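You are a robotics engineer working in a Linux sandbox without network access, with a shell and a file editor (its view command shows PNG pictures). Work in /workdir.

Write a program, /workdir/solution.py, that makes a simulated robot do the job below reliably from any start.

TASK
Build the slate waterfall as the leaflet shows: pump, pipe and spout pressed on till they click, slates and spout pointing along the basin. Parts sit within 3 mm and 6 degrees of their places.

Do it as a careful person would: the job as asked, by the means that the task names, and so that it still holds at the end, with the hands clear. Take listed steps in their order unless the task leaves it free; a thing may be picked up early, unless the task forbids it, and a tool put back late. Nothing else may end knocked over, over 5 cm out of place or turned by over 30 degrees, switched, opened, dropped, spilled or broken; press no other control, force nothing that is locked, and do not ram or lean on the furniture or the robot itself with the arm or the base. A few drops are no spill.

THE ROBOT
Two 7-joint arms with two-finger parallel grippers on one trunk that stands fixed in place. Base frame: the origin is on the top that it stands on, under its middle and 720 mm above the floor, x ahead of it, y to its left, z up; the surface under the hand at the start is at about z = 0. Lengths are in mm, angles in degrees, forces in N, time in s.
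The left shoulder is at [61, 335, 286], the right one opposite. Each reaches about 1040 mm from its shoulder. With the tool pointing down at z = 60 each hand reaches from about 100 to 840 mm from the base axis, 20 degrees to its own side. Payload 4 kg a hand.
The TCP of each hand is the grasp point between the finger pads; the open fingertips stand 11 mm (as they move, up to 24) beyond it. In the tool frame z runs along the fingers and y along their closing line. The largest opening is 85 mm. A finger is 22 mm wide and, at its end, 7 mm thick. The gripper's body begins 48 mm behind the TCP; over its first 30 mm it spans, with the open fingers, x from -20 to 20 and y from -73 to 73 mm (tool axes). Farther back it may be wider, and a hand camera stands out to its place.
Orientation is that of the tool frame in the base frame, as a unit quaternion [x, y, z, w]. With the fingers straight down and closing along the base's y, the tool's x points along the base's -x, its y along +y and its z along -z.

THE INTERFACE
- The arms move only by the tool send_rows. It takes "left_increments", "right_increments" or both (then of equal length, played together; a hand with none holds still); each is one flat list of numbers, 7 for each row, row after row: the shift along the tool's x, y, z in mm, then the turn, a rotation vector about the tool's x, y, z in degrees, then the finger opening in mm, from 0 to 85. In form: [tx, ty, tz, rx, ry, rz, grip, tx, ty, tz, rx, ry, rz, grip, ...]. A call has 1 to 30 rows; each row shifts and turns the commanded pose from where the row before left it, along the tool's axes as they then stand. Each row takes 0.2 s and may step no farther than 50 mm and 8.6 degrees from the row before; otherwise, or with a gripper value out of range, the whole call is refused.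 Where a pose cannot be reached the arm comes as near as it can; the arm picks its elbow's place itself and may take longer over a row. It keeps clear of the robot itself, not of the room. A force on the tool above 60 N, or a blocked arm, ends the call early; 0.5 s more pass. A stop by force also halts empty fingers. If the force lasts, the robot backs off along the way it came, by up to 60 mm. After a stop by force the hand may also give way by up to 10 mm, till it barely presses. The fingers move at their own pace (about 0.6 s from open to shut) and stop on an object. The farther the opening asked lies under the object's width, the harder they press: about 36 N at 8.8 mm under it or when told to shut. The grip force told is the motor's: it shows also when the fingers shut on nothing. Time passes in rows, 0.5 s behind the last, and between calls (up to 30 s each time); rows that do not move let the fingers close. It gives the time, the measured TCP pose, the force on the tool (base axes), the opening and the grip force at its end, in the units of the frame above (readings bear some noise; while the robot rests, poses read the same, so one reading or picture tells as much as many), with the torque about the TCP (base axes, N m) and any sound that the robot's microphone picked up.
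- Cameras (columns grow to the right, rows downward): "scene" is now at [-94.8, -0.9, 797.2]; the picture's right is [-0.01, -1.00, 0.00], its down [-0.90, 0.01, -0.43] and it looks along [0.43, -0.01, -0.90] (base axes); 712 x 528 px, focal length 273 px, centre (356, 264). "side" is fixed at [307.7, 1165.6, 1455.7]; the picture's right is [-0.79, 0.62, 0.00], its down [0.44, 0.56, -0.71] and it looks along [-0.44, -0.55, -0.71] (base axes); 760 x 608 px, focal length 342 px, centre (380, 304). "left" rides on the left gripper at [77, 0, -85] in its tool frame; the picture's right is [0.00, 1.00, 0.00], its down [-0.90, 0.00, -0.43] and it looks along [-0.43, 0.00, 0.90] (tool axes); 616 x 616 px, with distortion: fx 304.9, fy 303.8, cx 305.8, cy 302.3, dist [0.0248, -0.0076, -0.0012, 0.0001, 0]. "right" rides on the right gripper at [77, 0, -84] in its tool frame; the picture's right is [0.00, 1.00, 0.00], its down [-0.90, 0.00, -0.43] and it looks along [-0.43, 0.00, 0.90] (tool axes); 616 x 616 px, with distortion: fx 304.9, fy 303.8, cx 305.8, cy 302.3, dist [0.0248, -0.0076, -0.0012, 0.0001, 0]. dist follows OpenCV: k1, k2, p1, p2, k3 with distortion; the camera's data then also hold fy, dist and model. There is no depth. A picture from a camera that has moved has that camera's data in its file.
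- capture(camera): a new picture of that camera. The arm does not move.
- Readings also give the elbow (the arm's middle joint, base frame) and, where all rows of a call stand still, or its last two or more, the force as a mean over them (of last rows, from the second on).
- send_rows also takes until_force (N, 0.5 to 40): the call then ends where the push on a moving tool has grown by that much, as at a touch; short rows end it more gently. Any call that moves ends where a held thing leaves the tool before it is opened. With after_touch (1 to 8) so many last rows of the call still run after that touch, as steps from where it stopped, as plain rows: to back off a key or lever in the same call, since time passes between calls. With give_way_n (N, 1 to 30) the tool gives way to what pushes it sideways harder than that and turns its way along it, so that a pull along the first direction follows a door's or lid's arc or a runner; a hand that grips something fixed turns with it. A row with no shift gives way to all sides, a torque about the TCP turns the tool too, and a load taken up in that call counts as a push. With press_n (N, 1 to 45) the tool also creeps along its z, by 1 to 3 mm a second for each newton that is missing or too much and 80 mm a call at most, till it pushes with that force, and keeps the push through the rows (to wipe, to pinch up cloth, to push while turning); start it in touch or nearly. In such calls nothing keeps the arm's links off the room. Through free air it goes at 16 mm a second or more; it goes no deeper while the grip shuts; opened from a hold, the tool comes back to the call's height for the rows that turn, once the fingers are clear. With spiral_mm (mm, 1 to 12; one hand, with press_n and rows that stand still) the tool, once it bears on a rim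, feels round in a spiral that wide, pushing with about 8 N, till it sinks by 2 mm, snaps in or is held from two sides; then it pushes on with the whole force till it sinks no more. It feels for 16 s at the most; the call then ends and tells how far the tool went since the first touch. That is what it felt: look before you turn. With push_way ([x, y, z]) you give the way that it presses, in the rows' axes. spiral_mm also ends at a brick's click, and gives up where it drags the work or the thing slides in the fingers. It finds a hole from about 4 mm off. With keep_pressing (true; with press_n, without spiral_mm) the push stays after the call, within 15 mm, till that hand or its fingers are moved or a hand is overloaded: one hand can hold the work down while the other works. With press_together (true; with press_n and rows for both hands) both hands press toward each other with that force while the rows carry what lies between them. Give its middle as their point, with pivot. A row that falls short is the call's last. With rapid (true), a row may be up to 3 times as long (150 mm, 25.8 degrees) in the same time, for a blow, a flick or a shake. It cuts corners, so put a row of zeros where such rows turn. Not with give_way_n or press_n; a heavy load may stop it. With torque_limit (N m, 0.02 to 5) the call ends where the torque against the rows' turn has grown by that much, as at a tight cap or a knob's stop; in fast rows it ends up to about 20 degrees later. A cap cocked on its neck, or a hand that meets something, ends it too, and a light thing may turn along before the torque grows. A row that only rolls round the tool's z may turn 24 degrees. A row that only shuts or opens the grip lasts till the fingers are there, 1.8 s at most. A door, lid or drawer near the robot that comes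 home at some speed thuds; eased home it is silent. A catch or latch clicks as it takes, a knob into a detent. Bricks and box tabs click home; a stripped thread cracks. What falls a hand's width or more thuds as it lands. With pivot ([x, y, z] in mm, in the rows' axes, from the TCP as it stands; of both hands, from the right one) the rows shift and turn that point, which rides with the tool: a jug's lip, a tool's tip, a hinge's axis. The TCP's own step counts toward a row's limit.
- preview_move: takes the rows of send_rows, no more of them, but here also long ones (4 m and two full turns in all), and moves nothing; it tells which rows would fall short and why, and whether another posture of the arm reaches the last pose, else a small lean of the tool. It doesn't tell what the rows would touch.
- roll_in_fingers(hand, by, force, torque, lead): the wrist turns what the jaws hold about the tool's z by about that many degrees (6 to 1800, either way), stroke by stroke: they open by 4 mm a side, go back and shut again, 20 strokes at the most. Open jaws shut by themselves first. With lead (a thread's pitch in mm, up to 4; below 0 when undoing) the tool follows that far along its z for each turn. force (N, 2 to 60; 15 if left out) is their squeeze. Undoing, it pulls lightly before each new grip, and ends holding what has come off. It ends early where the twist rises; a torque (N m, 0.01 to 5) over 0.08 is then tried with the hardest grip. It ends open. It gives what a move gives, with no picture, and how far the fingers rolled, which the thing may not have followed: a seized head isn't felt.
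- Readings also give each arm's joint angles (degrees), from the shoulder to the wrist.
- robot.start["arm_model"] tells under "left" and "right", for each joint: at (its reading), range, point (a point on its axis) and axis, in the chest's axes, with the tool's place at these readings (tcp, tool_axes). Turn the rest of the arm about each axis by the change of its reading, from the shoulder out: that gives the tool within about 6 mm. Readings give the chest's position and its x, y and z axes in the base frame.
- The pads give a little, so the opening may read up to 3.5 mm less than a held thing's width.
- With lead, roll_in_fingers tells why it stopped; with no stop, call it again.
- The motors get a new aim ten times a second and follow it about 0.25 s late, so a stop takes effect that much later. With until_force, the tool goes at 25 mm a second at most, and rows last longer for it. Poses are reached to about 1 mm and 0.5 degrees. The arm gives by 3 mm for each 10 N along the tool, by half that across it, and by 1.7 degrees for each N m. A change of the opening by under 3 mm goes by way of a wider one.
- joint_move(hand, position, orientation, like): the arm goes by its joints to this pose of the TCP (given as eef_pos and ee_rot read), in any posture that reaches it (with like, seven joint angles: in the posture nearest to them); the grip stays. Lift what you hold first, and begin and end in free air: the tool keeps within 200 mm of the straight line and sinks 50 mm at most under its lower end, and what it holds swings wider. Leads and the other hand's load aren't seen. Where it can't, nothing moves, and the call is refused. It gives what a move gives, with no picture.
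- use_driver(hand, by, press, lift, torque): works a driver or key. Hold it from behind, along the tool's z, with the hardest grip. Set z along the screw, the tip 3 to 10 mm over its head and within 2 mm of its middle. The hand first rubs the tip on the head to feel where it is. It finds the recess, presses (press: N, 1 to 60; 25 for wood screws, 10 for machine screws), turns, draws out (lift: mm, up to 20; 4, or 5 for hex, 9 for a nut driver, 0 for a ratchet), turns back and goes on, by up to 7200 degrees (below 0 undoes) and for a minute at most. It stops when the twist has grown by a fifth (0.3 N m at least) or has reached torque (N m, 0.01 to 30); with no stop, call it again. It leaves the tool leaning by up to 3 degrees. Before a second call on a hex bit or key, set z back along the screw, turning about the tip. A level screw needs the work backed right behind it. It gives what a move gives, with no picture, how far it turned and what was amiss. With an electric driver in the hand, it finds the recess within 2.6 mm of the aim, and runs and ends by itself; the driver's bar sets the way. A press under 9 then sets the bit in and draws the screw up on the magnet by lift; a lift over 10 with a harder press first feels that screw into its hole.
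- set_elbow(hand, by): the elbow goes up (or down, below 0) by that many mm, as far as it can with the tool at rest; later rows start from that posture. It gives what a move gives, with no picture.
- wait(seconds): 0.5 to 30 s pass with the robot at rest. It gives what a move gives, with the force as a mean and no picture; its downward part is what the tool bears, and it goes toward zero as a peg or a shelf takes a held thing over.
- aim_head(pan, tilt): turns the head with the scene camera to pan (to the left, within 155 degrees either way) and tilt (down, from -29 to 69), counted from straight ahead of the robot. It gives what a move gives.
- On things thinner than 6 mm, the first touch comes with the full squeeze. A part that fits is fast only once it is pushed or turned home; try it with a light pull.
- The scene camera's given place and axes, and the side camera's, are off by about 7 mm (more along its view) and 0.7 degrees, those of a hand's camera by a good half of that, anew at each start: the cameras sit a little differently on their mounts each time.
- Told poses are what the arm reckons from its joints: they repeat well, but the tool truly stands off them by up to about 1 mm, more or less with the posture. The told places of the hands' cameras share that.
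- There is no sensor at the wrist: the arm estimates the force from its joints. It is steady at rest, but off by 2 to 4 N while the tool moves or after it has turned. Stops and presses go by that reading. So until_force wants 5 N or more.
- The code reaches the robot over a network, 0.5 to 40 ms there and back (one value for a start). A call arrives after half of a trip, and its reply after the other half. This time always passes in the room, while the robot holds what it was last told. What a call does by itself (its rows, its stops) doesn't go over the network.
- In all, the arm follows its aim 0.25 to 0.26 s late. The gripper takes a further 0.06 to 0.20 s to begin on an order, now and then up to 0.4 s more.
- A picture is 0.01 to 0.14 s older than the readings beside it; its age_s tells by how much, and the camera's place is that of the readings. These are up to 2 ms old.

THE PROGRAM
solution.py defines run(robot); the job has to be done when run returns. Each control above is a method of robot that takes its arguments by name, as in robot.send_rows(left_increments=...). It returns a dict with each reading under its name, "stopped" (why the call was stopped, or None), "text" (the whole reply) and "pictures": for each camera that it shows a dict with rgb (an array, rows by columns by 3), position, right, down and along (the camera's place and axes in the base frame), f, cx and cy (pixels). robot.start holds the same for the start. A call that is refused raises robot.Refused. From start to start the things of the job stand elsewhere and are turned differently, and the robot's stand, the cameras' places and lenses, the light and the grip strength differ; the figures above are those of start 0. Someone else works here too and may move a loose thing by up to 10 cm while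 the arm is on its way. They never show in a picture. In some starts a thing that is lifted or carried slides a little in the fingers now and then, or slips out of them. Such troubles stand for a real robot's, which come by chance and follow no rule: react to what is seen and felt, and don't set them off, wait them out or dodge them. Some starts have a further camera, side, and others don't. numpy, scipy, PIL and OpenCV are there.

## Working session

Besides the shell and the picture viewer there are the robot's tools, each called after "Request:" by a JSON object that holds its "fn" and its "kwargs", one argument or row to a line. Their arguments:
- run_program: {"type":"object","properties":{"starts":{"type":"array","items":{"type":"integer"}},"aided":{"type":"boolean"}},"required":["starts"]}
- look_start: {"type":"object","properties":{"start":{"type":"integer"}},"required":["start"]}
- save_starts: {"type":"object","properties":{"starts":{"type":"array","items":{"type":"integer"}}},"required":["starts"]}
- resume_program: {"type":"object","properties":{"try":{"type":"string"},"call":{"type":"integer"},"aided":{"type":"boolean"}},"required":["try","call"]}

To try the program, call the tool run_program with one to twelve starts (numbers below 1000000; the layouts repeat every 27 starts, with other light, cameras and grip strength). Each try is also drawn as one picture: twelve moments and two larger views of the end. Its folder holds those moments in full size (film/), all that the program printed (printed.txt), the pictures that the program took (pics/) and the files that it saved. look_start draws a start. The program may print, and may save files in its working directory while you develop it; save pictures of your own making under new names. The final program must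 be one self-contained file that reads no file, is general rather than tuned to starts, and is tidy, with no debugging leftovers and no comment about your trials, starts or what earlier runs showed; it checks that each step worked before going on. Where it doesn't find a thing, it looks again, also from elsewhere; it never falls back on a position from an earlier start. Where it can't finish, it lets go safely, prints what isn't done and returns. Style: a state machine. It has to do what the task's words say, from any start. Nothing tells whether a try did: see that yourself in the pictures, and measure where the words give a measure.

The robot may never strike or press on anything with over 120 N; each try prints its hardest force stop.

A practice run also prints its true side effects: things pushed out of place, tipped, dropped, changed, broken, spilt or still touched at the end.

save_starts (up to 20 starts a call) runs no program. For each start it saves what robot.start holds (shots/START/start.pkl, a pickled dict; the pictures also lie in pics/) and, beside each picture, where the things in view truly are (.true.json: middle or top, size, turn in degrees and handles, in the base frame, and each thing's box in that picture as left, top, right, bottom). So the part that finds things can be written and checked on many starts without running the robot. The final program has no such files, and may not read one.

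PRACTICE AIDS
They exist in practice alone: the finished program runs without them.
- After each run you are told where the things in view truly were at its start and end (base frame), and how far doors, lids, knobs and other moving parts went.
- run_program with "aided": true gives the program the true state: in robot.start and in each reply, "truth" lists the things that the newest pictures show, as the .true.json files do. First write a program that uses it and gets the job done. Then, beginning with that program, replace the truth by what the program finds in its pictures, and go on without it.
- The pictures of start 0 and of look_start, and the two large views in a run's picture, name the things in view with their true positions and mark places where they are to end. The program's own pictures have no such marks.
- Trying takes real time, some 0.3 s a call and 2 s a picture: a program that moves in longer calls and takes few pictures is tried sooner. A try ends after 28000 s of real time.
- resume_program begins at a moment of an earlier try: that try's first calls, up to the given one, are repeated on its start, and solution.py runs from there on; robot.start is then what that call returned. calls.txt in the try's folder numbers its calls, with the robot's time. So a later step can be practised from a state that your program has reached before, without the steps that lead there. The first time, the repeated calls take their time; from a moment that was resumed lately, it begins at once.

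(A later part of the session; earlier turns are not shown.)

View /tmp/sc0.png

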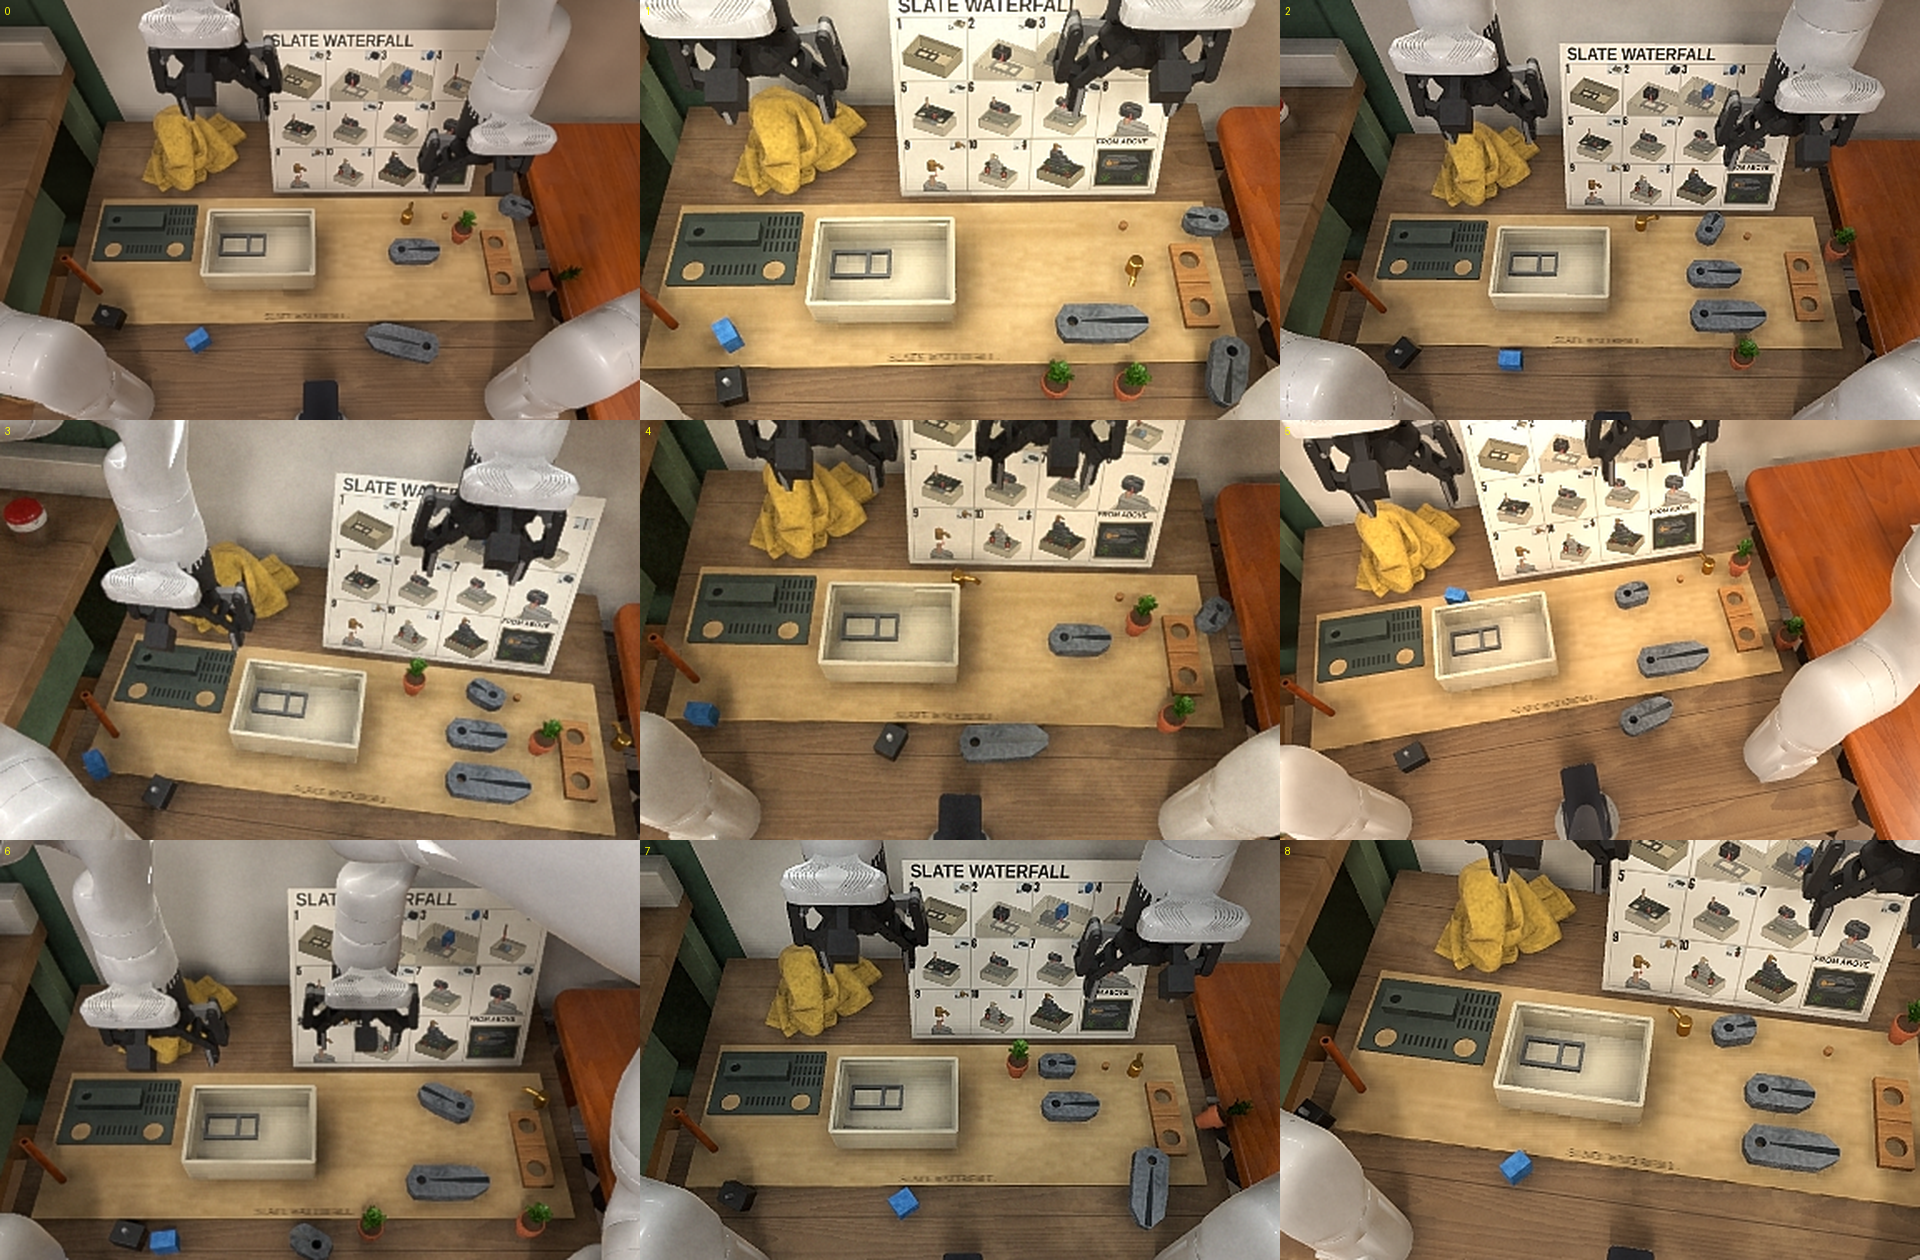

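```bash
cd /workdir; cat > dump2.py <<'E'
import json,pickle,sys,collections
D=collections.defaultdict(list)
for s in range(27):
    seen={}
    for c in ['scene','left','right','side']:
        for t in json.load(open(f'shots/{s}/pics/000_{c}.true.json'))['things']:
            seen[(t['name'],tuple(t['centre']))]=t
    for t in seen.values():
        D[t['name']].append((s,t))
for n,L in D.items():
    if 't-shirt' in n: continue
    print(n, set(tuple(t['size']) for s,t in L))
    g=collections.defaultdict(list)
    for s,t in L: g[(*map(int,t['centre']),int(t['yaw']),t['tilt'])].append(s)
    print('   ',' '.join(f"{','.join(map(str,v))}:({k[0]},{k[1]},{k[2]},y{k[3]}"+(f",T{k[4]})" if k[4] else ")") for k,v in g.items()))
E
python3 dump2.py
```

```text
filter block {(24.0, 36.0, 34.0)}
    0:(170,216,17,y37) 1:(248,327,27,y-56) 2:(177,172,17,y-1) 3:(209,419,27,y-54) 4:(208,385,27,y-4) 5:(460,175,27,y156) 6:(166,232,17,y-173) 7:(175,93,12,y-144,T90) 8:(182,167,17,y50) 9:(459,217,27,y122) 10:(177,380,27,y-42) 11:(180,363,12,y-28,T90) 12:(767,-184,-23,y-106) 13:(235,362,27,y6) 14:(186,133,22,y-123,T15) 15:(208,350,27,y54) 16:(225,445,27,y92) 17:(299,322,27,y23) 18:(177,306,18,y-71,T90) 19:(225,332,27,y-170) 20:(293,363,27,y115) 21:(183,139,17,y22) 22:(729,-457,-13,y23) 23:(181,209,17,y-120) 24:(189,442,22,y-80,T21) 25:(173,105,17,y172) 26:(242,347,27,y-6)
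basin grate {(192.0, 132.0, 23.0)}
    0,1,2,3,4,5,6,7,8,9,11,13,14,15,16,17,18,19,20,21,23,24,25,26:(402,345,22,y-90) 10:(352,345,22,y-90) 12,22:(945,-402,-18,y-180)
long slate {(135.0, 56.0, 20.0)}
    0:(165,-147,10,y76) 1,2,3,5,6,8,11,13,14,15,16,17,18,19,20,23,24,25,26:(263,-205,20,y-90) 4:(177,-64,10,y-85) 7:(198,-298,19,y169,T8) 9:(347,-290,20,y-174) 10:(213,-205,20,y-90) 12:(323,-170,-25,y158,T8) 21:(218,-315,20,y-86) 22:(396,-263,-20,y-180)
medium slate {(101.0, 50.0, 22.0)}
    0,2,3,4,7,8,9,13,14,16,18,19,21,24,25,26:(347,-188,21,y-90) 1:(188,-369,18,y165,T9) 5:(165,-134,11,y-76) 6:(415,-216,21,y59) 10:(297,-188,21,y-90) 11:(216,-361,21,y53) 12:(658,-174,-29,y-15) 15:(447,-146,21,y-96) 17:(373,-247,21,y90) 20:(446,-64,21,y117) 22:(413,-347,-19,y-180) 23:(383,-211,21,y102)
short slate {(69.0, 44.0, 22.0)}
    0:(452,-408,19,y-100,T14) 1:(437,-388,21,y83) 2:(449,-189,21,y-31) 3:(430,-203,21,y62) 4:(399,-410,19,y146,T16) 5:(412,-159,21,y-81) 6:(167,15,11,y60) 7,18,21:(431,-172,21,y-90) 8:(447,-117,21,y-72) 9:(203,-328,20,y-122,T19) 10:(410,-371,21,y-108) 11:(172,-143,16,y-171,T9) 12:(413,-385,-19,y-14) 13:(171,-226,11,y-127) 14:(178,-254,17,y-21,T9) 15:(180,-309,17,y-28,T9) 16:(466,162,21,y101) 17:(446,-111,21,y111) 19:(449,-97,21,y121) 20:(464,167,21,y88) 22:(550,-389,-19,y94) 23:(433,-99,21,y-82) 24:(454,-106,21,y-93) 25:(423,-137,21,y-75) 26:(466,-92,21,y89)
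potted button fern {(39.0, 39.0, 92.0)}
    0:(382,-280,56,y154) 0:(277,-441,41,y-25,T45) 1:(170,-127,46,y176) 1:(165,-225,46,y51) 2:(182,-216,46,y174) 2:(399,-419,46,y-167) 3:(340,-287,56,y-102) 3:(429,-76,56,y-101) 4:(374,-278,56,y-117) 4:(208,-309,56,y82) 5:(262,-417,46,y114) 5:(434,-374,56,y-85) 6:(184,-76,46,y65) 6:(190,-318,46,y-158) 7:(424,-97,56,y20) 7:(322,-440,42,y75,T43) 8:(297,-415,46,y170) 8:(477,-366,56,y119) 9:(167,-121,46,y-42) 9:(366,-415,46,y53) 10:(160,-348,56,y154) 10:(396,-152,56,y61) 11:(163,-211,46,y35) 11:(433,-390,56,y-124) 12:(184,-337,6,y18) 12:(295,-445,16,y167) 13:(318,-415,46,y-44) 13:(447,-184,56,y-46) 14:(177,-163,46,y-82) 14:(453,-343,56,y32) 15:(429,-420,46,y91) 15:(438,-46,56,y7) 16:(445,-349,56,y-48) 16:(466,-92,56,y-151) 17:(223,-309,56,y11) 17:(444,-214,56,y96) 18:(287,-350,56,y-90) 18:(193,-338,46,y-146) 19:(222,-384,56,y-126) 19:(367,-350,56,y-90) 20:(458,-345,56,y116) 20:(387,-440,42,y-126,T43) 21:(438,-331,56,y169) 21:(329,-440,42,y54,T44) 22:(248,-225,16,y90) 22:(258,-447,16,y-174) 23:(410,-418,46,y117) 23:(158,-358,24,y110,T75) 24:(456,-350,56,y-27) 24:(189,-357,46,y-6) 25:(345,-281,56,y31) 25:(183,-141,46,y-2) 26:(352,-437,41,y47,T45) 26:(465,-350,56,y9)
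water pump {(46.0, 34.0, 40.0)}
    0:(214,379,30,y-105) 1:(177,314,20,y-164) 2:(187,357,26,y140,T13) 3:(179,308,25,y-16,T14) 4:(173,104,20,y154) 5:(163,276,20,y-70) 6:(178,290,20,y76) 7:(183,358,25,y64,T26) 8:(213,463,27,y61,T17) 9:(223,444,30,y-108) 10:(122,52,20,y-116) 11:(168,131,20,y-147) 12:(688,-469,-10,y-88) 13:(462,173,30,y-154) 14:(464,89,30,y73) 15:(214,435,30,y-56) 16:(212,317,30,y89) 17:(173,355,20,y-179) 18:(181,429,25,y24,T12) 19:(165,-32,20,y100) 20:(183,358,25,y-170,T15) 21:(183,417,25,y105,T20) 22:(756,-164,-20,y-165) 23:(183,417,25,y-75,T21) 24:(187,256,20,y-95) 25:(219,350,30,y-24) 26:(179,294,20,y-63)
riser pipe {(14.0, 14.0, 129.0)}
    0,1,2,3,4,5,6,7,8,9,11,13,14,15,16,17,18,19,20,21,23,24,25,26:(272,415,75,y-90) 10:(222,415,75,y-90) 12,22:(1015,-272,35,y-180)
brass spout {(50.0, 22.0, 28.0)}
    0:(440,-184,24,y-21) 1:(343,-260,24,y164) 2:(463,-67,24,y-67) 3:(385,-427,14,y9) 4:(456,-4,24,y-101) 5:(462,-314,24,y20) 6:(427,-373,24,y55) 7:(437,-315,24,y-23) 8:(452,-31,24,y42) 9:(284,-401,14,y129) 10:(307,-392,24,y20) 11:(466,-73,24,y80) 12:(311,-313,-16,y-65) 13:(462,-46,24,y-95) 14:(277,-419,14,y139) 15:(414,-354,24,y83) 16:(323,-406,14,y135) 17:(278,-395,24,y-139) 18:(451,-68,24,y-103) 19:(459,50,24,y157) 20:(443,-291,24,y168) 21:(415,-44,24,y129) 22:(384,-163,-26,y67) 23:(193,-241,14,y-64) 24:(362,-397,24,y-1) 25:(174,-14,14,y153) 26:(245,-416,14,y126)
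waterfall basin {(206.0, 146.0, 56.0)}
    0,1,2,3,4,5,6,7,8,9,11,13,14,15,16,17,18,19,20,21,23,24,25,26:(347,110,38,y-90) 10:(297,110,38,y-90)
wooden shirt tray {(250.0, 290.0, 18.0)}
    0,1,2,3,4,5,6,7,8,9,11,13,14,15,18,19,20,21,23,24,25,26:(565,-25,609,y-90) 10:(515,-25,609,y-90) 22:(575,-565,569,y-180)
slate waterfall board {(850.0, 280.0, 32.0)}
    0,1,2,3,4,5,6,7,8,9,11,13,14,15,18,19,20,21,23,24,25,26:(347,25,16,y-90) 10:(297,25,16,y-90) 12,22:(625,-347,-24,y-180)
slate waterfall leaflet {(420.0, 193.0, 265.0)}
    0,1,2,4,5,7,8,9,11,13,14,15,18,19,20,23,24,26:(602,-115,133,y-90) 3:(601,-117,133,y-91) 6:(601,-160,133,y-90) 10:(552,-115,133,y-90) 12:(485,-602,93,y180) 21:(604,-143,133,y-90) 22:(485,-602,93,y-180) 25:(602,-75,133,y-89)
plant guide card {(105.0, 65.0, 136.0)}
    16,17:(383,-771,109,y172)
kitchen scale {(170.0, 220.0, 18.0)}
    16:(270,670,169,y-90)Traceback (most recent call last):
  File "/workdir/dump2.py", line 12, in <module>
    print(n, set(tuple(t['size']) for s,t in L))
             ~~~^^^^^^^^^^^^^^^^^^^^^^^^^^^^^^^
  File "/workdir/dump2.py", line 12, in <genexpr>
    print(n, set(tuple(t['size']) for s,t in L))
                       ~^^^^^^^^
KeyError: 'size'
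```

View /tmp/sc1.png

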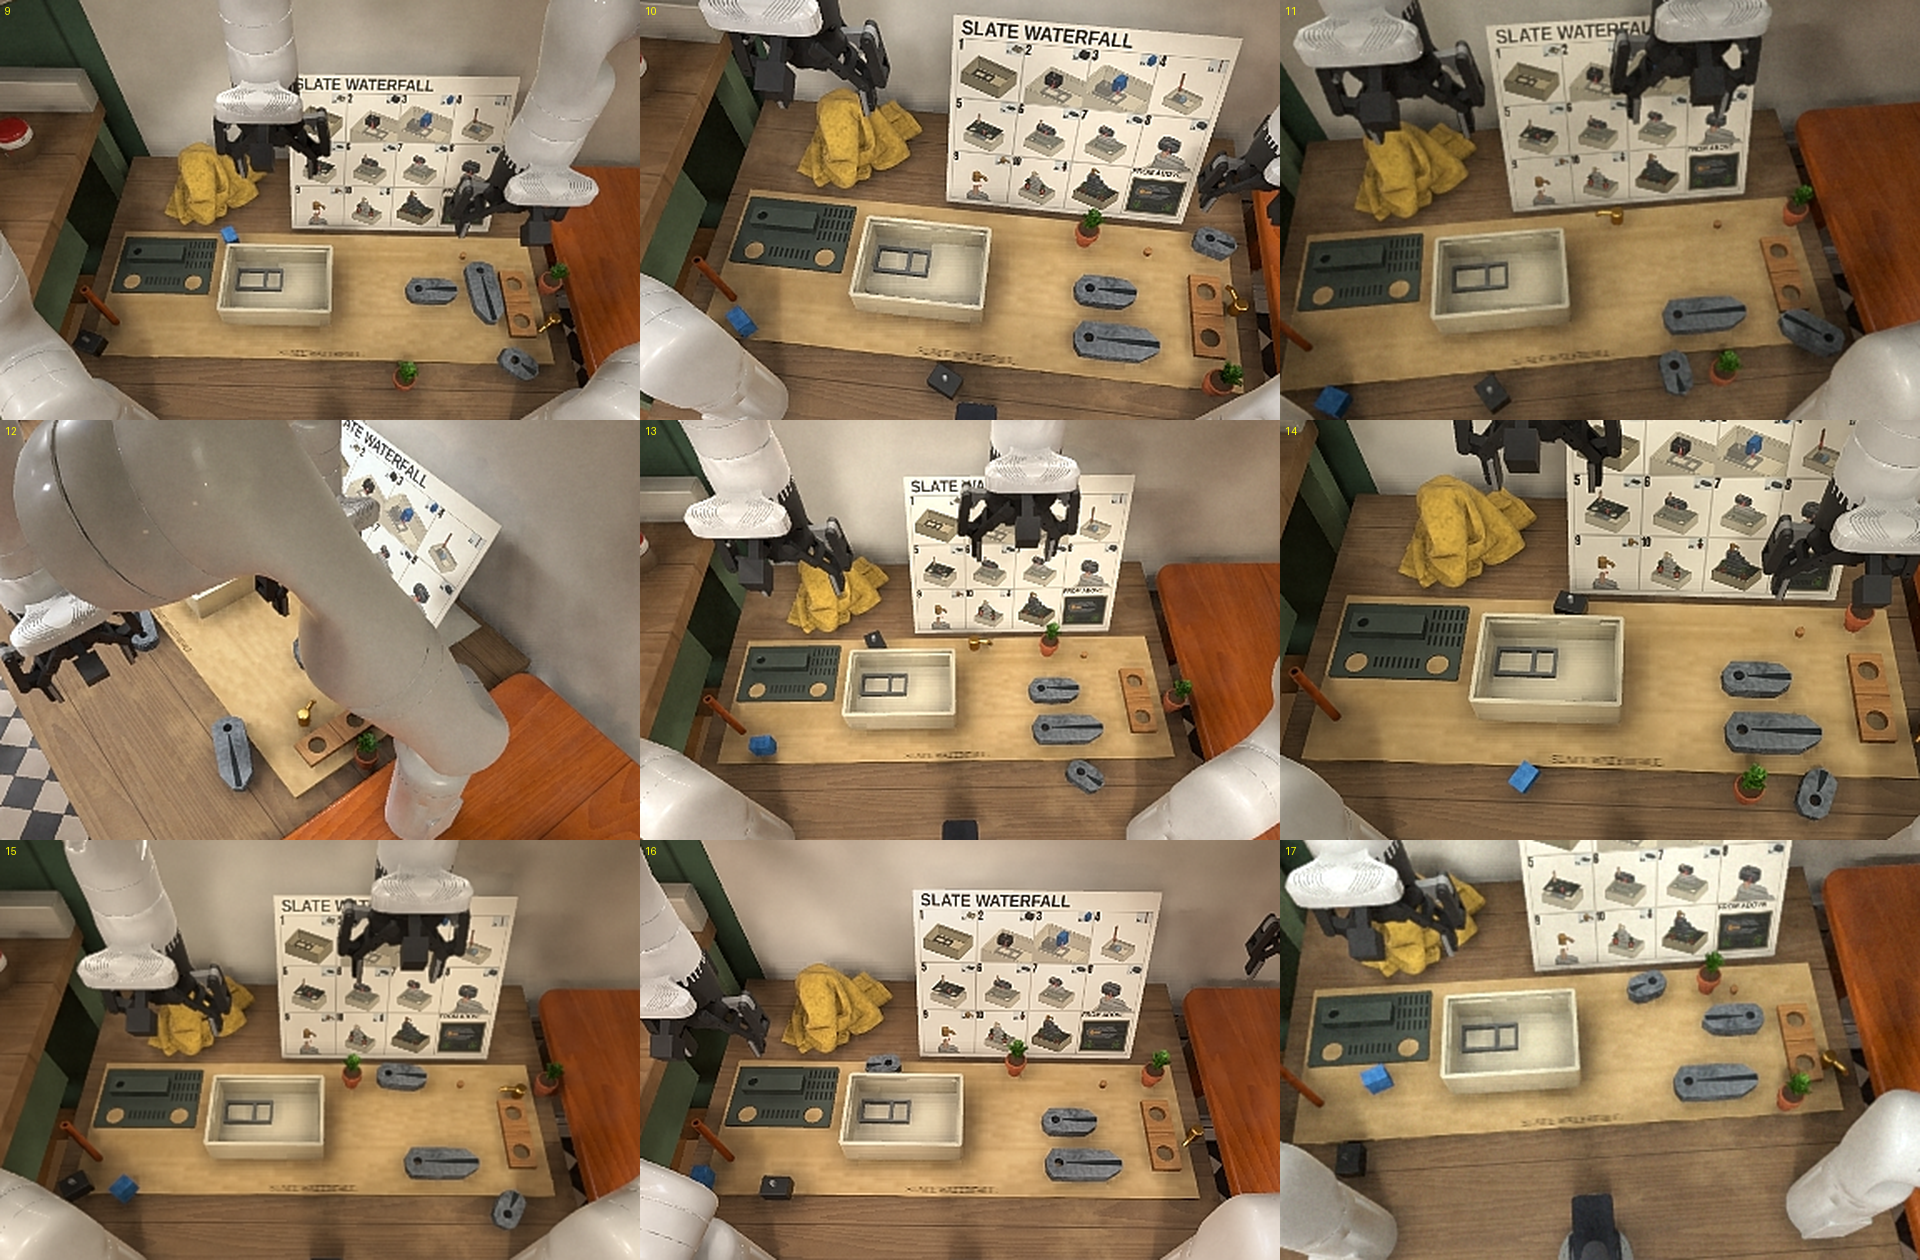

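```bash
cd /workdir; python3 -c "
from PIL import Image, ImageDraw
import json
W=Image.new('RGB',(1900,1200))
for j,s in enumerate([12,22]):
    x=0
    for c in ['scene','side','left']:
        im=Image.open(f'shots/{s}/pics/000_{c}.png'); print(s,c,im.size,open(f'shots/{s}/pics/000_{c}.json').read())
        W.paste(im,(x,j*600)); x+=im.size[0]
W.save('/tmp/a.png')
for s in range(27):
    print(s,[ (Image.open(f'shots/{s}/pics/000_{c}.png').size, json.load(open(f'shots/{s}/pics/000_{c}.json'))['f']) for c in ['scene','left','right']], json.load(open(f'shots/{s}/pics/000_left.json')).get('dist'),json.load(open(f'shots/{s}/pics/000_left.json')).get('model'))
"
```

```text
12 scene (712, 528) {"position": [-102.2, -43.3, 803.8], "right": [-0.5993, -0.8005, 0.0], "down": [-0.6849, 0.5127, -0.5178], "along": [0.4146, -0.3103, -0.8555], "f": 336.9, "cx": 356.0, "cy": 264.0, "age_s": 0.039}
12 side (760, 608) {"position": [2515.5, 621.7, 1494.2], "right": [0.2461, 0.9692, 0.0], "down": [0.5949, -0.1511, -0.7894], "along": [-0.7651, 0.1943, -0.6138], "f": 337.6, "cx": 380.0, "cy": 304.0, "age_s": 0.025}
12 left (616, 616) {"position": [296.7, -49.8, 338.3], "right": [-0.0003, 1.0, -0.0007], "down": [0.9024, 0.0006, 0.4308], "along": [0.4308, -0.0005, -0.9024], "f": 304.9, "cx": 305.8, "cy": 302.3, "fy": 303.8, "dist": [0.0248, -0.0076, -0.0012, 0.0001, 0], "model": "radial", "age_s": 0.03}
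22 scene (712, 528) {"position": [-84.6, -30.7, 814.6], "right": [-0.3766, -0.9264, 0.0], "down": [-0.7179, 0.2918, -0.632], "along": [0.5855, -0.238, -0.7749], "f": 368.6, "cx": 356.0, "cy": 264.0, "age_s": 0.047}
22 side (760, 608) {"position": [2656.0, 1255.0, 1581.0], "right": [0.0694, 0.9976, 0.0], "down": [0.6041, -0.042, -0.7958], "along": [-0.7939, 0.0552, -0.6055], "f": 363.4, "cx": 380.0, "cy": 304.0, "age_s": 0.089}
22 left (616, 616) {"position": [463.2, -64.1, 390.1], "right": [-0.0017, 1.0, 0.0001], "down": [0.9022, 0.0015, 0.4313], "along": [0.4313, 0.0009, -0.9022], "f": 304.9, "cx": 305.8, "cy": 302.3, "fy": 303.8, "dist": [0.0248, -0.0076, -0.0012, 0.0001, 0], "model": "radial", "age_s": 0.048}
0 [((712, 528), 273.2), ((616, 616), 304.9), ((616, 616), 304.9)] [0.0248, -0.0076, -0.0012, 0.0001, 0] radial
1 [((712, 528), 352.8), ((616, 616), 304.9), ((616, 616), 304.9)] [0.0248, -0.0076, -0.0012, 0.0001, 0] radial
2 [((712, 528), 287.2), ((616, 616), 304.9), ((616, 616), 304.9)] [0.0248, -0.0076, -0.0012, 0.0001, 0] radial
3 [((712, 528), 311.2), ((616, 616), 304.9), ((616, 616), 304.9)] [0.0248, -0.0076, -0.0012, 0.0001, 0] radial
4 [((712, 528), 329.4), ((616, 616), 304.9), ((616, 616), 304.9)] [0.0248, -0.0076, -0.0012, 0.0001, 0] radial
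5 [((712, 528), 282.2), ((616, 616), 304.9), ((616, 616), 304.9)] [0.0248, -0.0076, -0.0012, 0.0001, 0] radial
6 [((712, 528), 323.6), ((616, 616), 304.9), ((616, 616), 304.9)] [0.0248, -0.0076, -0.0012, 0.0001, 0] radial
7 [((712, 528), 311.9), ((616, 616), 304.9), ((616, 616), 304.9)] [0.0248, -0.0076, -0.0012, 0.0001, 0] radial
8 [((712, 528), 363.0), ((616, 616), 304.9), ((616, 616), 304.9)] [0.0248, -0.0076, -0.0012, 0.0001, 0] radial
9 [((712, 528), 270.4), ((616, 616), 304.9), ((616, 616), 304.9)] [0.0248, -0.0076, -0.0012, 0.0001, 0] radial
10 [((712, 528), 316.2), ((616, 616), 304.9), ((616, 616), 304.9)] [0.0248, -0.0076, -0.0012, 0.0001, 0] radial
11 [((712, 528), 326.0), ((616, 616), 304.9), ((616, 616), 304.9)] [0.0248, -0.0076, -0.0012, 0.0001, 0] radial
12 [((712, 528), 336.9), ((616, 616), 304.9), ((616, 616), 304.9)] [0.0248, -0.0076, -0.0012, 0.0001, 0] radial
13 [((712, 528), 266.8), ((616, 616), 304.9), ((616, 616), 304.9)] [0.0248, -0.0076, -0.0012, 0.0001, 0] radial
14 [((712, 528), 367.8), ((616, 616), 304.9), ((616, 616), 304.9)] [0.0248, -0.0076, -0.0012, 0.0001, 0] radial
15 [((712, 528), 286.5), ((616, 616), 304.9), ((616, 616), 304.9)] [0.0248, -0.0076, -0.0012, 0.0001, 0] radial
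16 [((712, 528), 295.5), ((616, 616), 304.9), ((616, 616), 304.9)] [0.0248, -0.0076, -0.0012, 0.0001, 0] radial
17 [((712, 528), 333.4), ((616, 616), 304.9), ((616, 616), 304.9)] [0.0248, -0.0076, -0.0012, 0.0001, 0] radial
18 [((712, 528), 357.8), ((616, 616), 304.9), ((616, 616), 304.9)] [0.0248, -0.0076, -0.0012, 0.0001, 0] radial
19 [((712, 528), 354.8), ((616, 616), 304.9), ((616, 616), 304.9)] [0.0248, -0.0076, -0.0012, 0.0001, 0] radial
20 [((712, 528), 312.1), ((616, 616), 304.9), ((616, 616), 304.9)] [0.0248, -0.0076, -0.0012, 0.0001, 0] radial
21 [((712, 528), 311.2), ((616, 616), 304.9), ((616, 616), 304.9)] [0.0248, -0.0076, -0.0012, 0.0001, 0] radial
22 [((712, 528), 368.6), ((616, 616), 304.9), ((616, 616), 304.9)] [0.0248, -0.0076, -0.0012, 0.0001, 0] radial
23 [((712, 528), 333.4), ((616, 616), 304.9), ((616, 616), 304.9)] [0.0248, -0.0076, -0.0012, 0.0001, 0] radial
24 [((712, 528), 326.3), ((616, 616), 304.9), ((616, 616), 304.9)] [0.0248, -0.0076, -0.0012, 0.0001, 0] radial
25 [((712, 528), 367.8), ((616, 616), 304.9), ((616, 616), 304.9)] [0.0248, -0.0076, -0.0012, 0.0001, 0] radial
26 [((712, 528), 313.1), ((616, 616), 304.9), ((616, 616), 304.9)] [0.0248, -0.0076, -0.0012, 0.0001, 0] radial
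```

View /tmp/a.png

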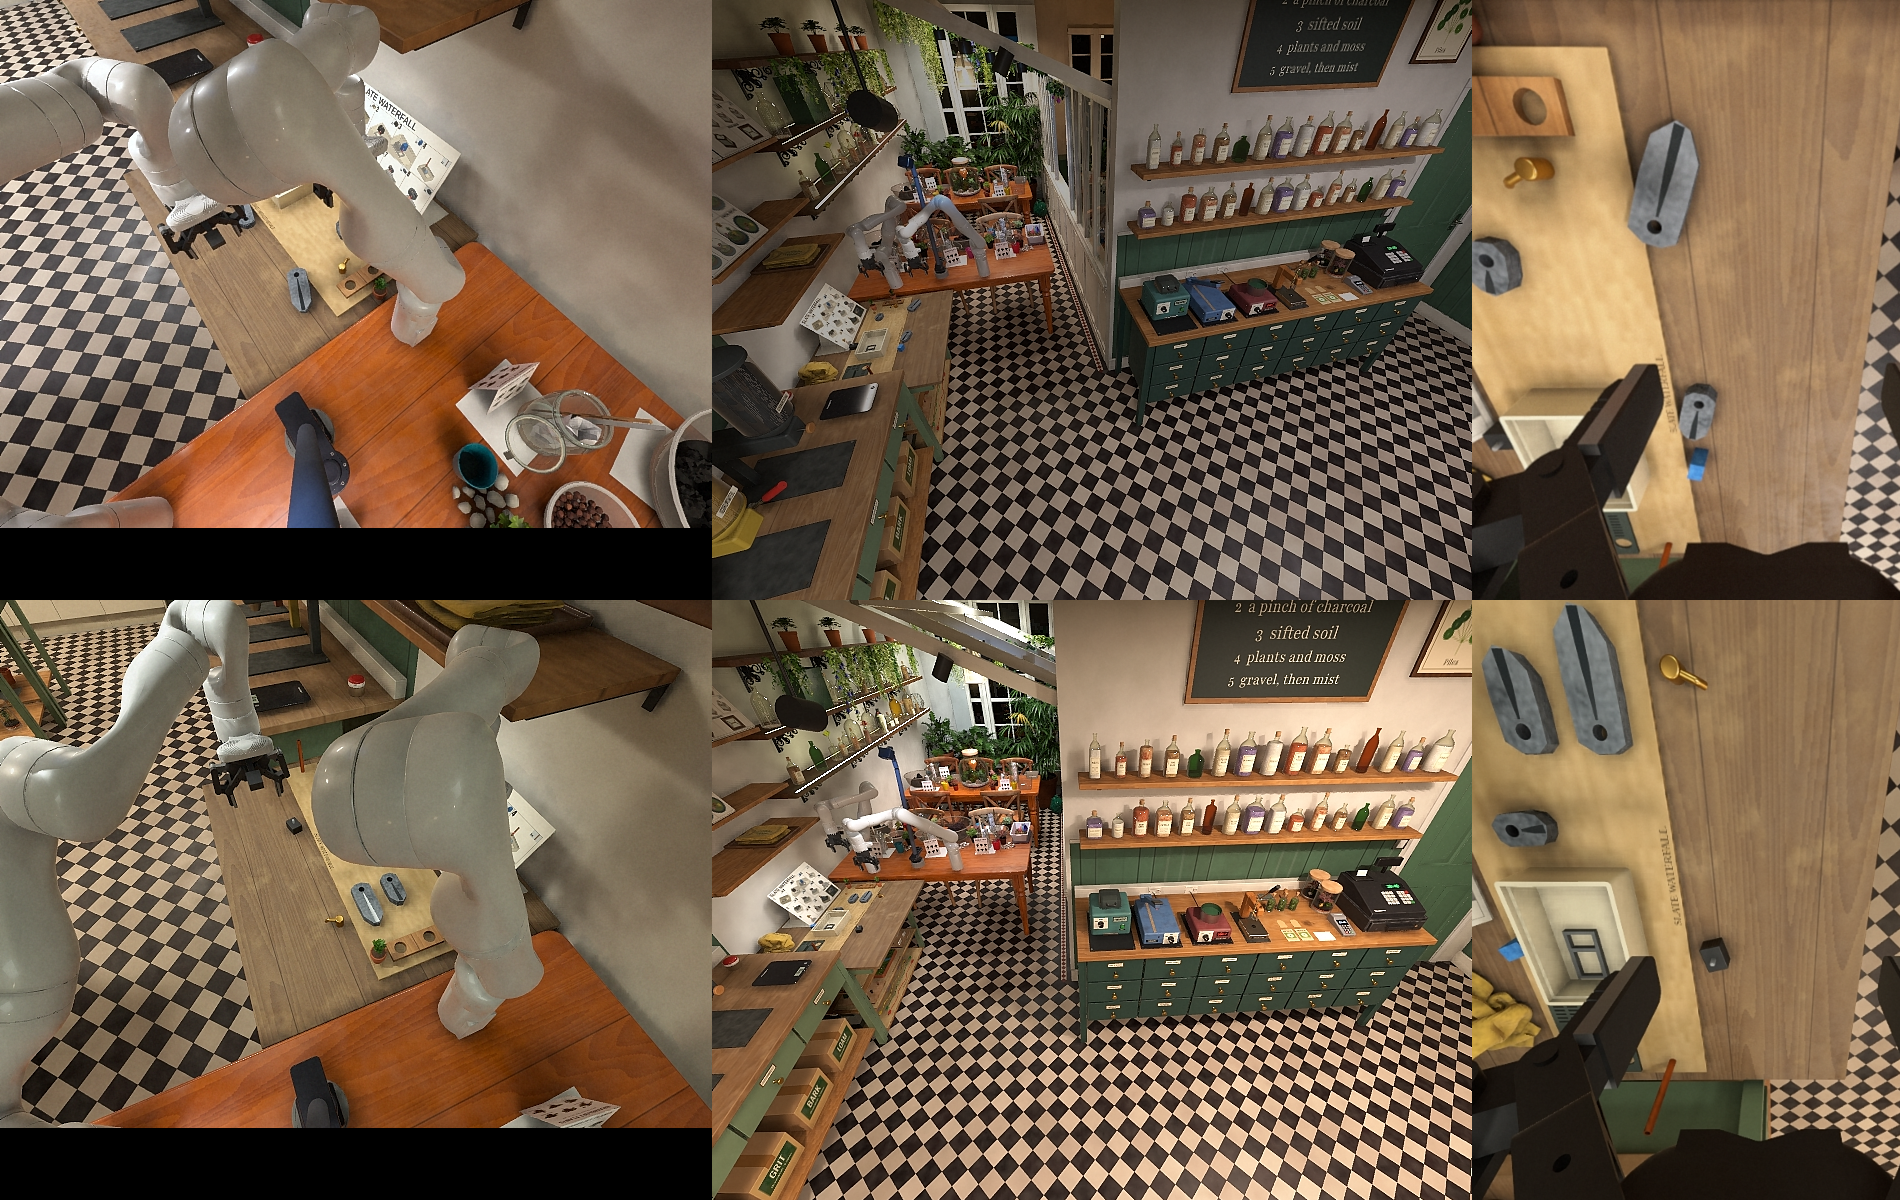

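```bash
mkdir -p /workdir/dev && cd /workdir && cat > dev/xlib.py <<'E'
import numpy as np, cv2, time, json, pickle
from scipy.spatial.transform import Rotation as Rot
def down(yaw=0.0):
    return Rot.from_euler('z',yaw,degrees=True).as_matrix()@np.diag([-1.,1,-1])
def rot(axis,deg):
    a=np.array(axis,float); return Rot.from_rotvec(a/np.linalg.norm(a)*np.radians(deg)).as_matrix()
class X:
    def __init__(s,robot):
        s.r=robot; s.last=dict(robot.start); s.grip={h:min(85,s.last[h+'_width']) for h in('left','right')}
    def pose(s,h):
        return np.array(s.last[h+'_eef_pos'],float),Rot.from_quat(s.last[h+'_ee_rot']).as_matrix()
    def rows(s,h,p,R=None,grip=None,step=40,astep=8,start=None):
        p0,R0=start or s.pose(h)
        if R is None: R=R0
        if grip is not None: s.grip[h]=grip
        p=np.array(p,float)
        rv=Rot.from_matrix(R0.T@R).as_rotvec()
        n=int(max(1,np.ceil(np.linalg.norm(p-p0)/step),np.ceil(np.degrees(np.linalg.norm(rv))/astep)))
        out=[];Rc=R0
        for i in range(n):
            out.append([*(Rc.T@(p-p0)/n),*np.degrees(rv/n),s.grip[h]])
            Rc=Rc@Rot.from_rotvec(rv/n).as_matrix()
        return out
    def send(s,h,rows,**kw):
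        for i in range(0,len(rows),30):
            r=s.r.send_rows(**{h+'_increments':[float(x) for row in rows[i:i+30] for x in row]},**kw)
            s.last.update(r)
            if r['stopped']: print('STOPPED',r['stopped']); break
        return r
    def go(s,h,p,R=None,grip=None,step=40,astep=8,**kw):
        r=s.send(h,s.rows(h,p,R,grip,step,astep),**kw)
        q,Q=s.pose(h)
        print(h,'go',np.round(p,1),'err',np.round(q-p,1),'' if R is None else np.round(np.degrees(Rot.from_matrix(Q@R.T).as_rotvec()),2),'F',r[h+'_force'],'w',r[h+'_width'],'t',r['time'],'q',r[h+'_joint angles'],'el',r[h+'_elbow'])
        return r
    def cap(s,c):
        return s.r.capture(camera=c)['pictures'][c]
E
cat dev/xlib.py - > solution.py <<'E'
def run(robot):
    x=X(robot)
    print([m for m in dir(robot) if not m.startswith('_')])
    t=time.time()
    r=x.go('left',[330,330,330],down())
    print(time.time()-t, r['text'], r.keys(), list(r['pictures']))
    R=rot([0,1,0],-50)@down()
    n=np.array([-0.87,0,0.5]); u=np.array([0.5,0,0.87]); b=np.array([508,-115,0.])
    for v,d,ys in ((150,300,[0]),(250,170,[-110,110]),(160,170,[110,-110]),(70,170,[-130,0,130])):
        for y in ys:
            cam=b+u*v+n*d+[0,y,0]
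            p=cam-R@np.array([77,0,-85.])
            x.go('right',p,R)
            t=time.time()
            x.cap('right'); print(time.time()-t)
    x.go('right',[330,-200,300],down())
E
```

```text
(no output)
```

Request:
{"fn": "run_program", "kwargs": {
  "starts": [1],
  "aided": true
}}

```text
start 1: the program ran to its end; ended at 19 s after 18 calls; force stops 0; side effects: none; picture: runs/003_start1/film.png
truly, at the start (base frame, mm): filter block middle [248.0, 327.0, 27.0], turned -56.0 degrees; basin grate middle [402.0, 345.0, 22.0], turned -90.0 degrees; long slate middle [263.0, -205.0, 20.0], turned -90.0 degrees; medium slate middle [188.0, -369.0, 18.0], turned 165.0 degrees; short slate middle [437.0, -388.0, 21.0], turned 83.0 degrees; potted button fern middle [170.0, -127.0, 46.0], turned 176.0 degrees; potted button fern middle [165.0, -225.0, 46.0], turned 51.0 degrees; water pump middle [177.0, 314.0, 20.0], turned -164.0 degrees; riser pipe middle [272.0, 415.0, 75.0], turned -90.0 degrees; brass spout middle [343.0, -260.0, 24.0], turned 164.0 degrees; waterfall basin middle [347.0, 110.0, 38.0], turned -90.0 degrees; wooden shirt tray middle [565.0, -25.0, 609.0], turned -90.0 degrees; folded yellow t-shirt middle [566.0, -25.0, 616.0], turned -91.0 degrees; folded yellow t-shirt middle [568.0, -28.0, 637.0], turned -89.0 degrees; slate waterfall leaflet middle [602.0, -115.0, 133.0], turned -90.0 degrees; slate waterfall board middle [347.0, 25.0, 16.0], turned -90.0 degrees
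truly, at the end (base frame, mm): filter block middle [248.0, 327.0, 27.0], turned -56.0 degrees; basin grate middle [402.0, 345.0, 22.0], turned -90.0 degrees; long slate middle [263.0, -205.0, 20.0], turned -90.0 degrees; medium slate middle [188.0, -369.0, 18.0], turned 165.0 degrees; short slate middle [437.0, -388.0, 21.0], turned 83.0 degrees; potted button fern middle [170.0, -127.0, 46.0], turned 176.0 degrees; potted button fern middle [165.0, -225.0, 46.0], turned 51.0 degrees; water pump middle [177.0, 314.0, 20.0], turned -164.0 degrees; riser pipe middle [272.0, 415.0, 75.0], turned -90.0 degrees; brass spout middle [343.0, -260.0, 24.0], turned 164.0 degrees; slate waterfall leaflet middle [602.0, -115.0, 133.0], turned -90.0 degrees; slate waterfall board middle [347.0, 25.0, 16.0], turned -90.0 degrees; waterfall basin middle [347.0, 110.0, 38.0], turned -90.0 degrees; kitchen scale middle [270.0, 670.0, 169.0], turned -90.0 degrees; yellow t-shirt middle [610.0, 279.0, 32.0], its own corners (two of the hem, then the upper outer ends) [[531.0, 275.0, 1.0], [603.0, 283.0, 1.0], [659.0, 181.0, 1.0], [555.0, 356.0, 1.0]], the middle of its top edge [694.0, 257.0, 5.0], 20% lying open; wooden shirt tray middle [565.0, -25.0, 609.0], turned -90.0 degrees
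truly, parts that move: dial turns from 0 (shut) to 355 (open) degrees: 0 at the start, 0 to 0 on the way, 0 at the end
inger_force: 0.1
right_joint angles: [15.2, 2.4, -16.4, 92.8, 0.7, 84.9, 148.3]
right_elbow: [77.0, -331.1, 705.8]
left joints allow a turn about the tool's z of: [0.0, -350.0]
chest position: [-0.1, -0.0, 285.7]
chest axes: [[1.0, 0.0, 0.0], [0.0, 1.0, 0.0], [0.0, 0.0, 1.0]]
head pan, tilt: [-1.3, 62.0] dict_keys(['stopped', 'text', 'time', 'left_eef_pos', 'left_ee_rot', 'left_force', 'left_wrist_torque', 'left_width', 'left_finger_force', 'left_joint angles', 'left_elbow', 'right_eef_pos', 'right_ee_rot', 'right_force', 'right_wrist_torque', 'right_width', 'right_finger_force', 'right_joint angles', 'right_elbow', "left joints allow a turn about the tool's z of", 'chest position', 'chest axes', 'head pan, tilt', 'truth', 'pictures']) []
right go [ 436.6 -115.   284.8] err [-0.   0.2  0.1] [ 0.1  -0.05  0.05] F [-1.1, 1.7, -0.4] w 85.0 t 4.4 q [28.2, 6.2, -30.8, 129.5, 77.9, 44.9, 62.4] el [99.9, -316.0, 705.1]
1.8874597549438477
right go [ 599.7 -225.   306.8] err [ 0.6  0.  -0.2] [-0.1   0.1  -0.05] F [-1.4, 1.4, -0.4] w 85.0 t 6.1 q [5.8, 10.9, -15.3, 117.5, 79.8, 18.1, 89.3] el [138.1, -327.9, 699.0]
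1.9836549758911133
right go [599.7  -5.  306.8] err [-0.6 -0.4  0.4] [-0.1  -0.05 -0.05] F [-1.3, 1.6, -1.0] w 85.0 t 8.6 q [30.8, 26.7, -23.5, 95.8, 73.4, 47.8, 83.2] el [223.8, -239.0, 663.0]
1.5653660297393799
right go [554.7  -5.  228.5] err [ 0.6  1.3 -0. ] [-0.1  -0.05 -0.05] F [0.1, 1.6, -3.0] w 85.0 t 10.5 q [37.2, 30.3, -20.3, 107.5, 86.4, 47.0, 61.1] el [231.0, -207.9, 649.9]
1.739598274230957
right go [ 554.7 -225.   228.5] err [-0.  -1.2 -0.7] [ 0.31 -0.05  0.15] F [-1.7, -0.9, 0.0] w 85.0 t 12.2 q [8.7, 15.9, -15.4, 132.2, 127.0, 25.9, 37.5] el [173.0, -318.0, 690.9]
2.1035268306732178
right go [ 509.7 -245.   150.2] err [ 0.4  0.8 -0.1] [-0.26  0.1   0.01] F [-1.2, 2.0, -0.4] w 85.0 t 13.6 q [-1.3, 30.9, -30.9, 145.0, 141.0, 51.6, 22.3] el [273.1, -341.1, 647.9]
1.7551462650299072
right go [ 509.7 -115.   150.2] err [-0.2  0.4  0.4] [ 0.26 -0.05 -0.01] F [-0.8, -0.1, 1.6] w 85.0 t 14.9 q [21.1, 34.8, -32.5, 132.1, 115.4, 55.3, 30.2] el [284.0, -250.0, 632.9]
1.6025540828704834
right go [509.7  15.  150.2] err [-0.7 -0.2 -0.2] [-0.26  0.1   0.01] F [-1.5, 2.1, 1.6] w 85.0 t 16.3 q [35.9, 42.0, -32.9, 112.9, 98.9, 60.7, 42.8] el [290.0, -172.0, 601.1]
1.9032747745513916
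right go [ 330 -200  300] err [ 0.9 -0.8 -0.5] [ 0.46 -0.34  0.23] F [-0.3, 1.3, -0.4] w 85.0 t 18.5 q [-47.5, 25.2, -98.6, 106.7, 25.5, 77.9, 122.7] el [167.9, -466.8, 669.1]
```

```bash
cd /workdir; ls runs/003_start1 runs/003_start1/pics; head -c 1500 runs/003_start1/printed.txt; head -5 runs/003_start1/calls.txt | cut -c1-300; cat > dev/mont.py <<'E'
import sys
from PIL import Image, ImageDraw
# usage: mont.py out cols scale rot crop(l,t,r,b|-) files...
out,cols,sc,rot,crop=sys.argv[1:6]; fs=sys.argv[6:]; cols=int(cols); sc=float(sc)
ims=[]
for f in fs:
    im=Image.open(f).convert('RGB')
    if crop!='-': im=im.crop(tuple(map(int,crop.split(','))))
    if int(rot): im=im.rotate(int(rot),expand=True)
    im=im.resize((int(im.size[0]*sc),int(im.size[1]*sc)),Image.LANCZOS)
    ImageDraw.Draw(im).text((3,3),f.split('/')[-1][:-4],fill=(255,255,0))
    ims.append(im)
w=max(i.size[0] for i in ims);h=max(i.size[1] for i in ims)
W=Image.new('RGB',(w*cols,h*((len(ims)+cols-1)//cols)))
for k,im in enumerate(ims): W.paste(im,(k%cols*w,k//cols*h))
W.save(out); print(W.size)
E
python3 dev/mont.py /tmp/a.png 3 1 180 0,0,616,420 runs/003_start1/pics/*right.png
```

```text
runs/003_start1:
calls.txt
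film
film.png
pics
printed.txt
solution.py

runs/003_start1/pics:
000_left.json
000_left.png
000_right.json
000_right.png
000_scene.json
000_scene.png
000_side.json
000_side.png
003_right.json
003_right.png
006_right.json
006_right.png
008_right.json
008_right.png
010_right.json
010_right.png
013_right.json
013_right.png
015_right.json
015_right.png
017_right.json
017_right.png
019_right.json
019_right.png
['Refused', 'start']
left go [330 330 330] err [-0.4  0.3  0.1] [-0.11  0.11  0.  ] F [0.2, -2.0, 1.3] w 85.0 t 1.9 q [33.7, -6.9, 30.1, 107.9, 3.4, 78.2, 175.5] el [24.0, 362.0, 704.0]
2.6551525592803955 time: 1.9
left_eef_pos: [329.6, 330.3, 330.1]
left_ee_rot: [0.0, 1.0, -0.001, -0.001]
left_force: [0.2, -2.0, 1.3]
left_wrist_torque: [0.26, -0.22, -0.06]
left_width: 85.0
left_finger_force: 0.0
left_joint angles: [33.7, -6.9, 30.1, 107.9, 3.4, 78.2, 175.5]
left_elbow: [24.0, 362.0, 704.0]
right_eef_pos: [340.1, -161.0, 369.1]
right_ee_rot: [0.0, 1.0, 0.0, 0.0]
right_force: [-0.2, 0.1, -0.4]
right_wrist_torque: [0.01, -0.01, 0.01]
right_width: 85.0
right_finger_force: 0.1
right_joint angles: [15.2, 2.4, -16.4, 92.8, 0.7, 84.9, 148.3]
right_elbow: [77.0, -331.1, 705.8]
left joints allow a turn about the tool's z of: [0.0, -350.0]
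chest position: [-0.1, -0.0, 285.7]
chest axes: [[1.0, 0.0, 0.0], [0.0, 1.0, 0.0], [0.0, 0.0, 1.0]]
head pan, tilt: [-1.3, 62.0] dict_keys(['stopped', 'text', 'time', 'left_eef_pos', 'left_ee_rot', 'left_force', 'left_wrist_torque', 'left_width', 'left_finger_force', 'left_joint angles', 'left_elbow', 'right_eef_pos', 'right_ee_rot', 'right_force', 'right_wrist_torque', 'right_width', 'right_finger_force', 'right_joint angles', 'right_elbow', "left joints allow a turn about the tool's z of", 'chest position', 'chest axes', 'head pan, tilt', 'truth', 'pictures']) []
right go [ 436.6 -115.   284.8] err [-0.   0.2  0.1] [ 0.1  -0.05  0.05] F [-1.1, 1.7,1 1.9 s send_rows
2 4.4 s send_rows
3 4.4 s capture
4 6.1 s send_rows
5 6.1 s capture
(1848, 1260)
```

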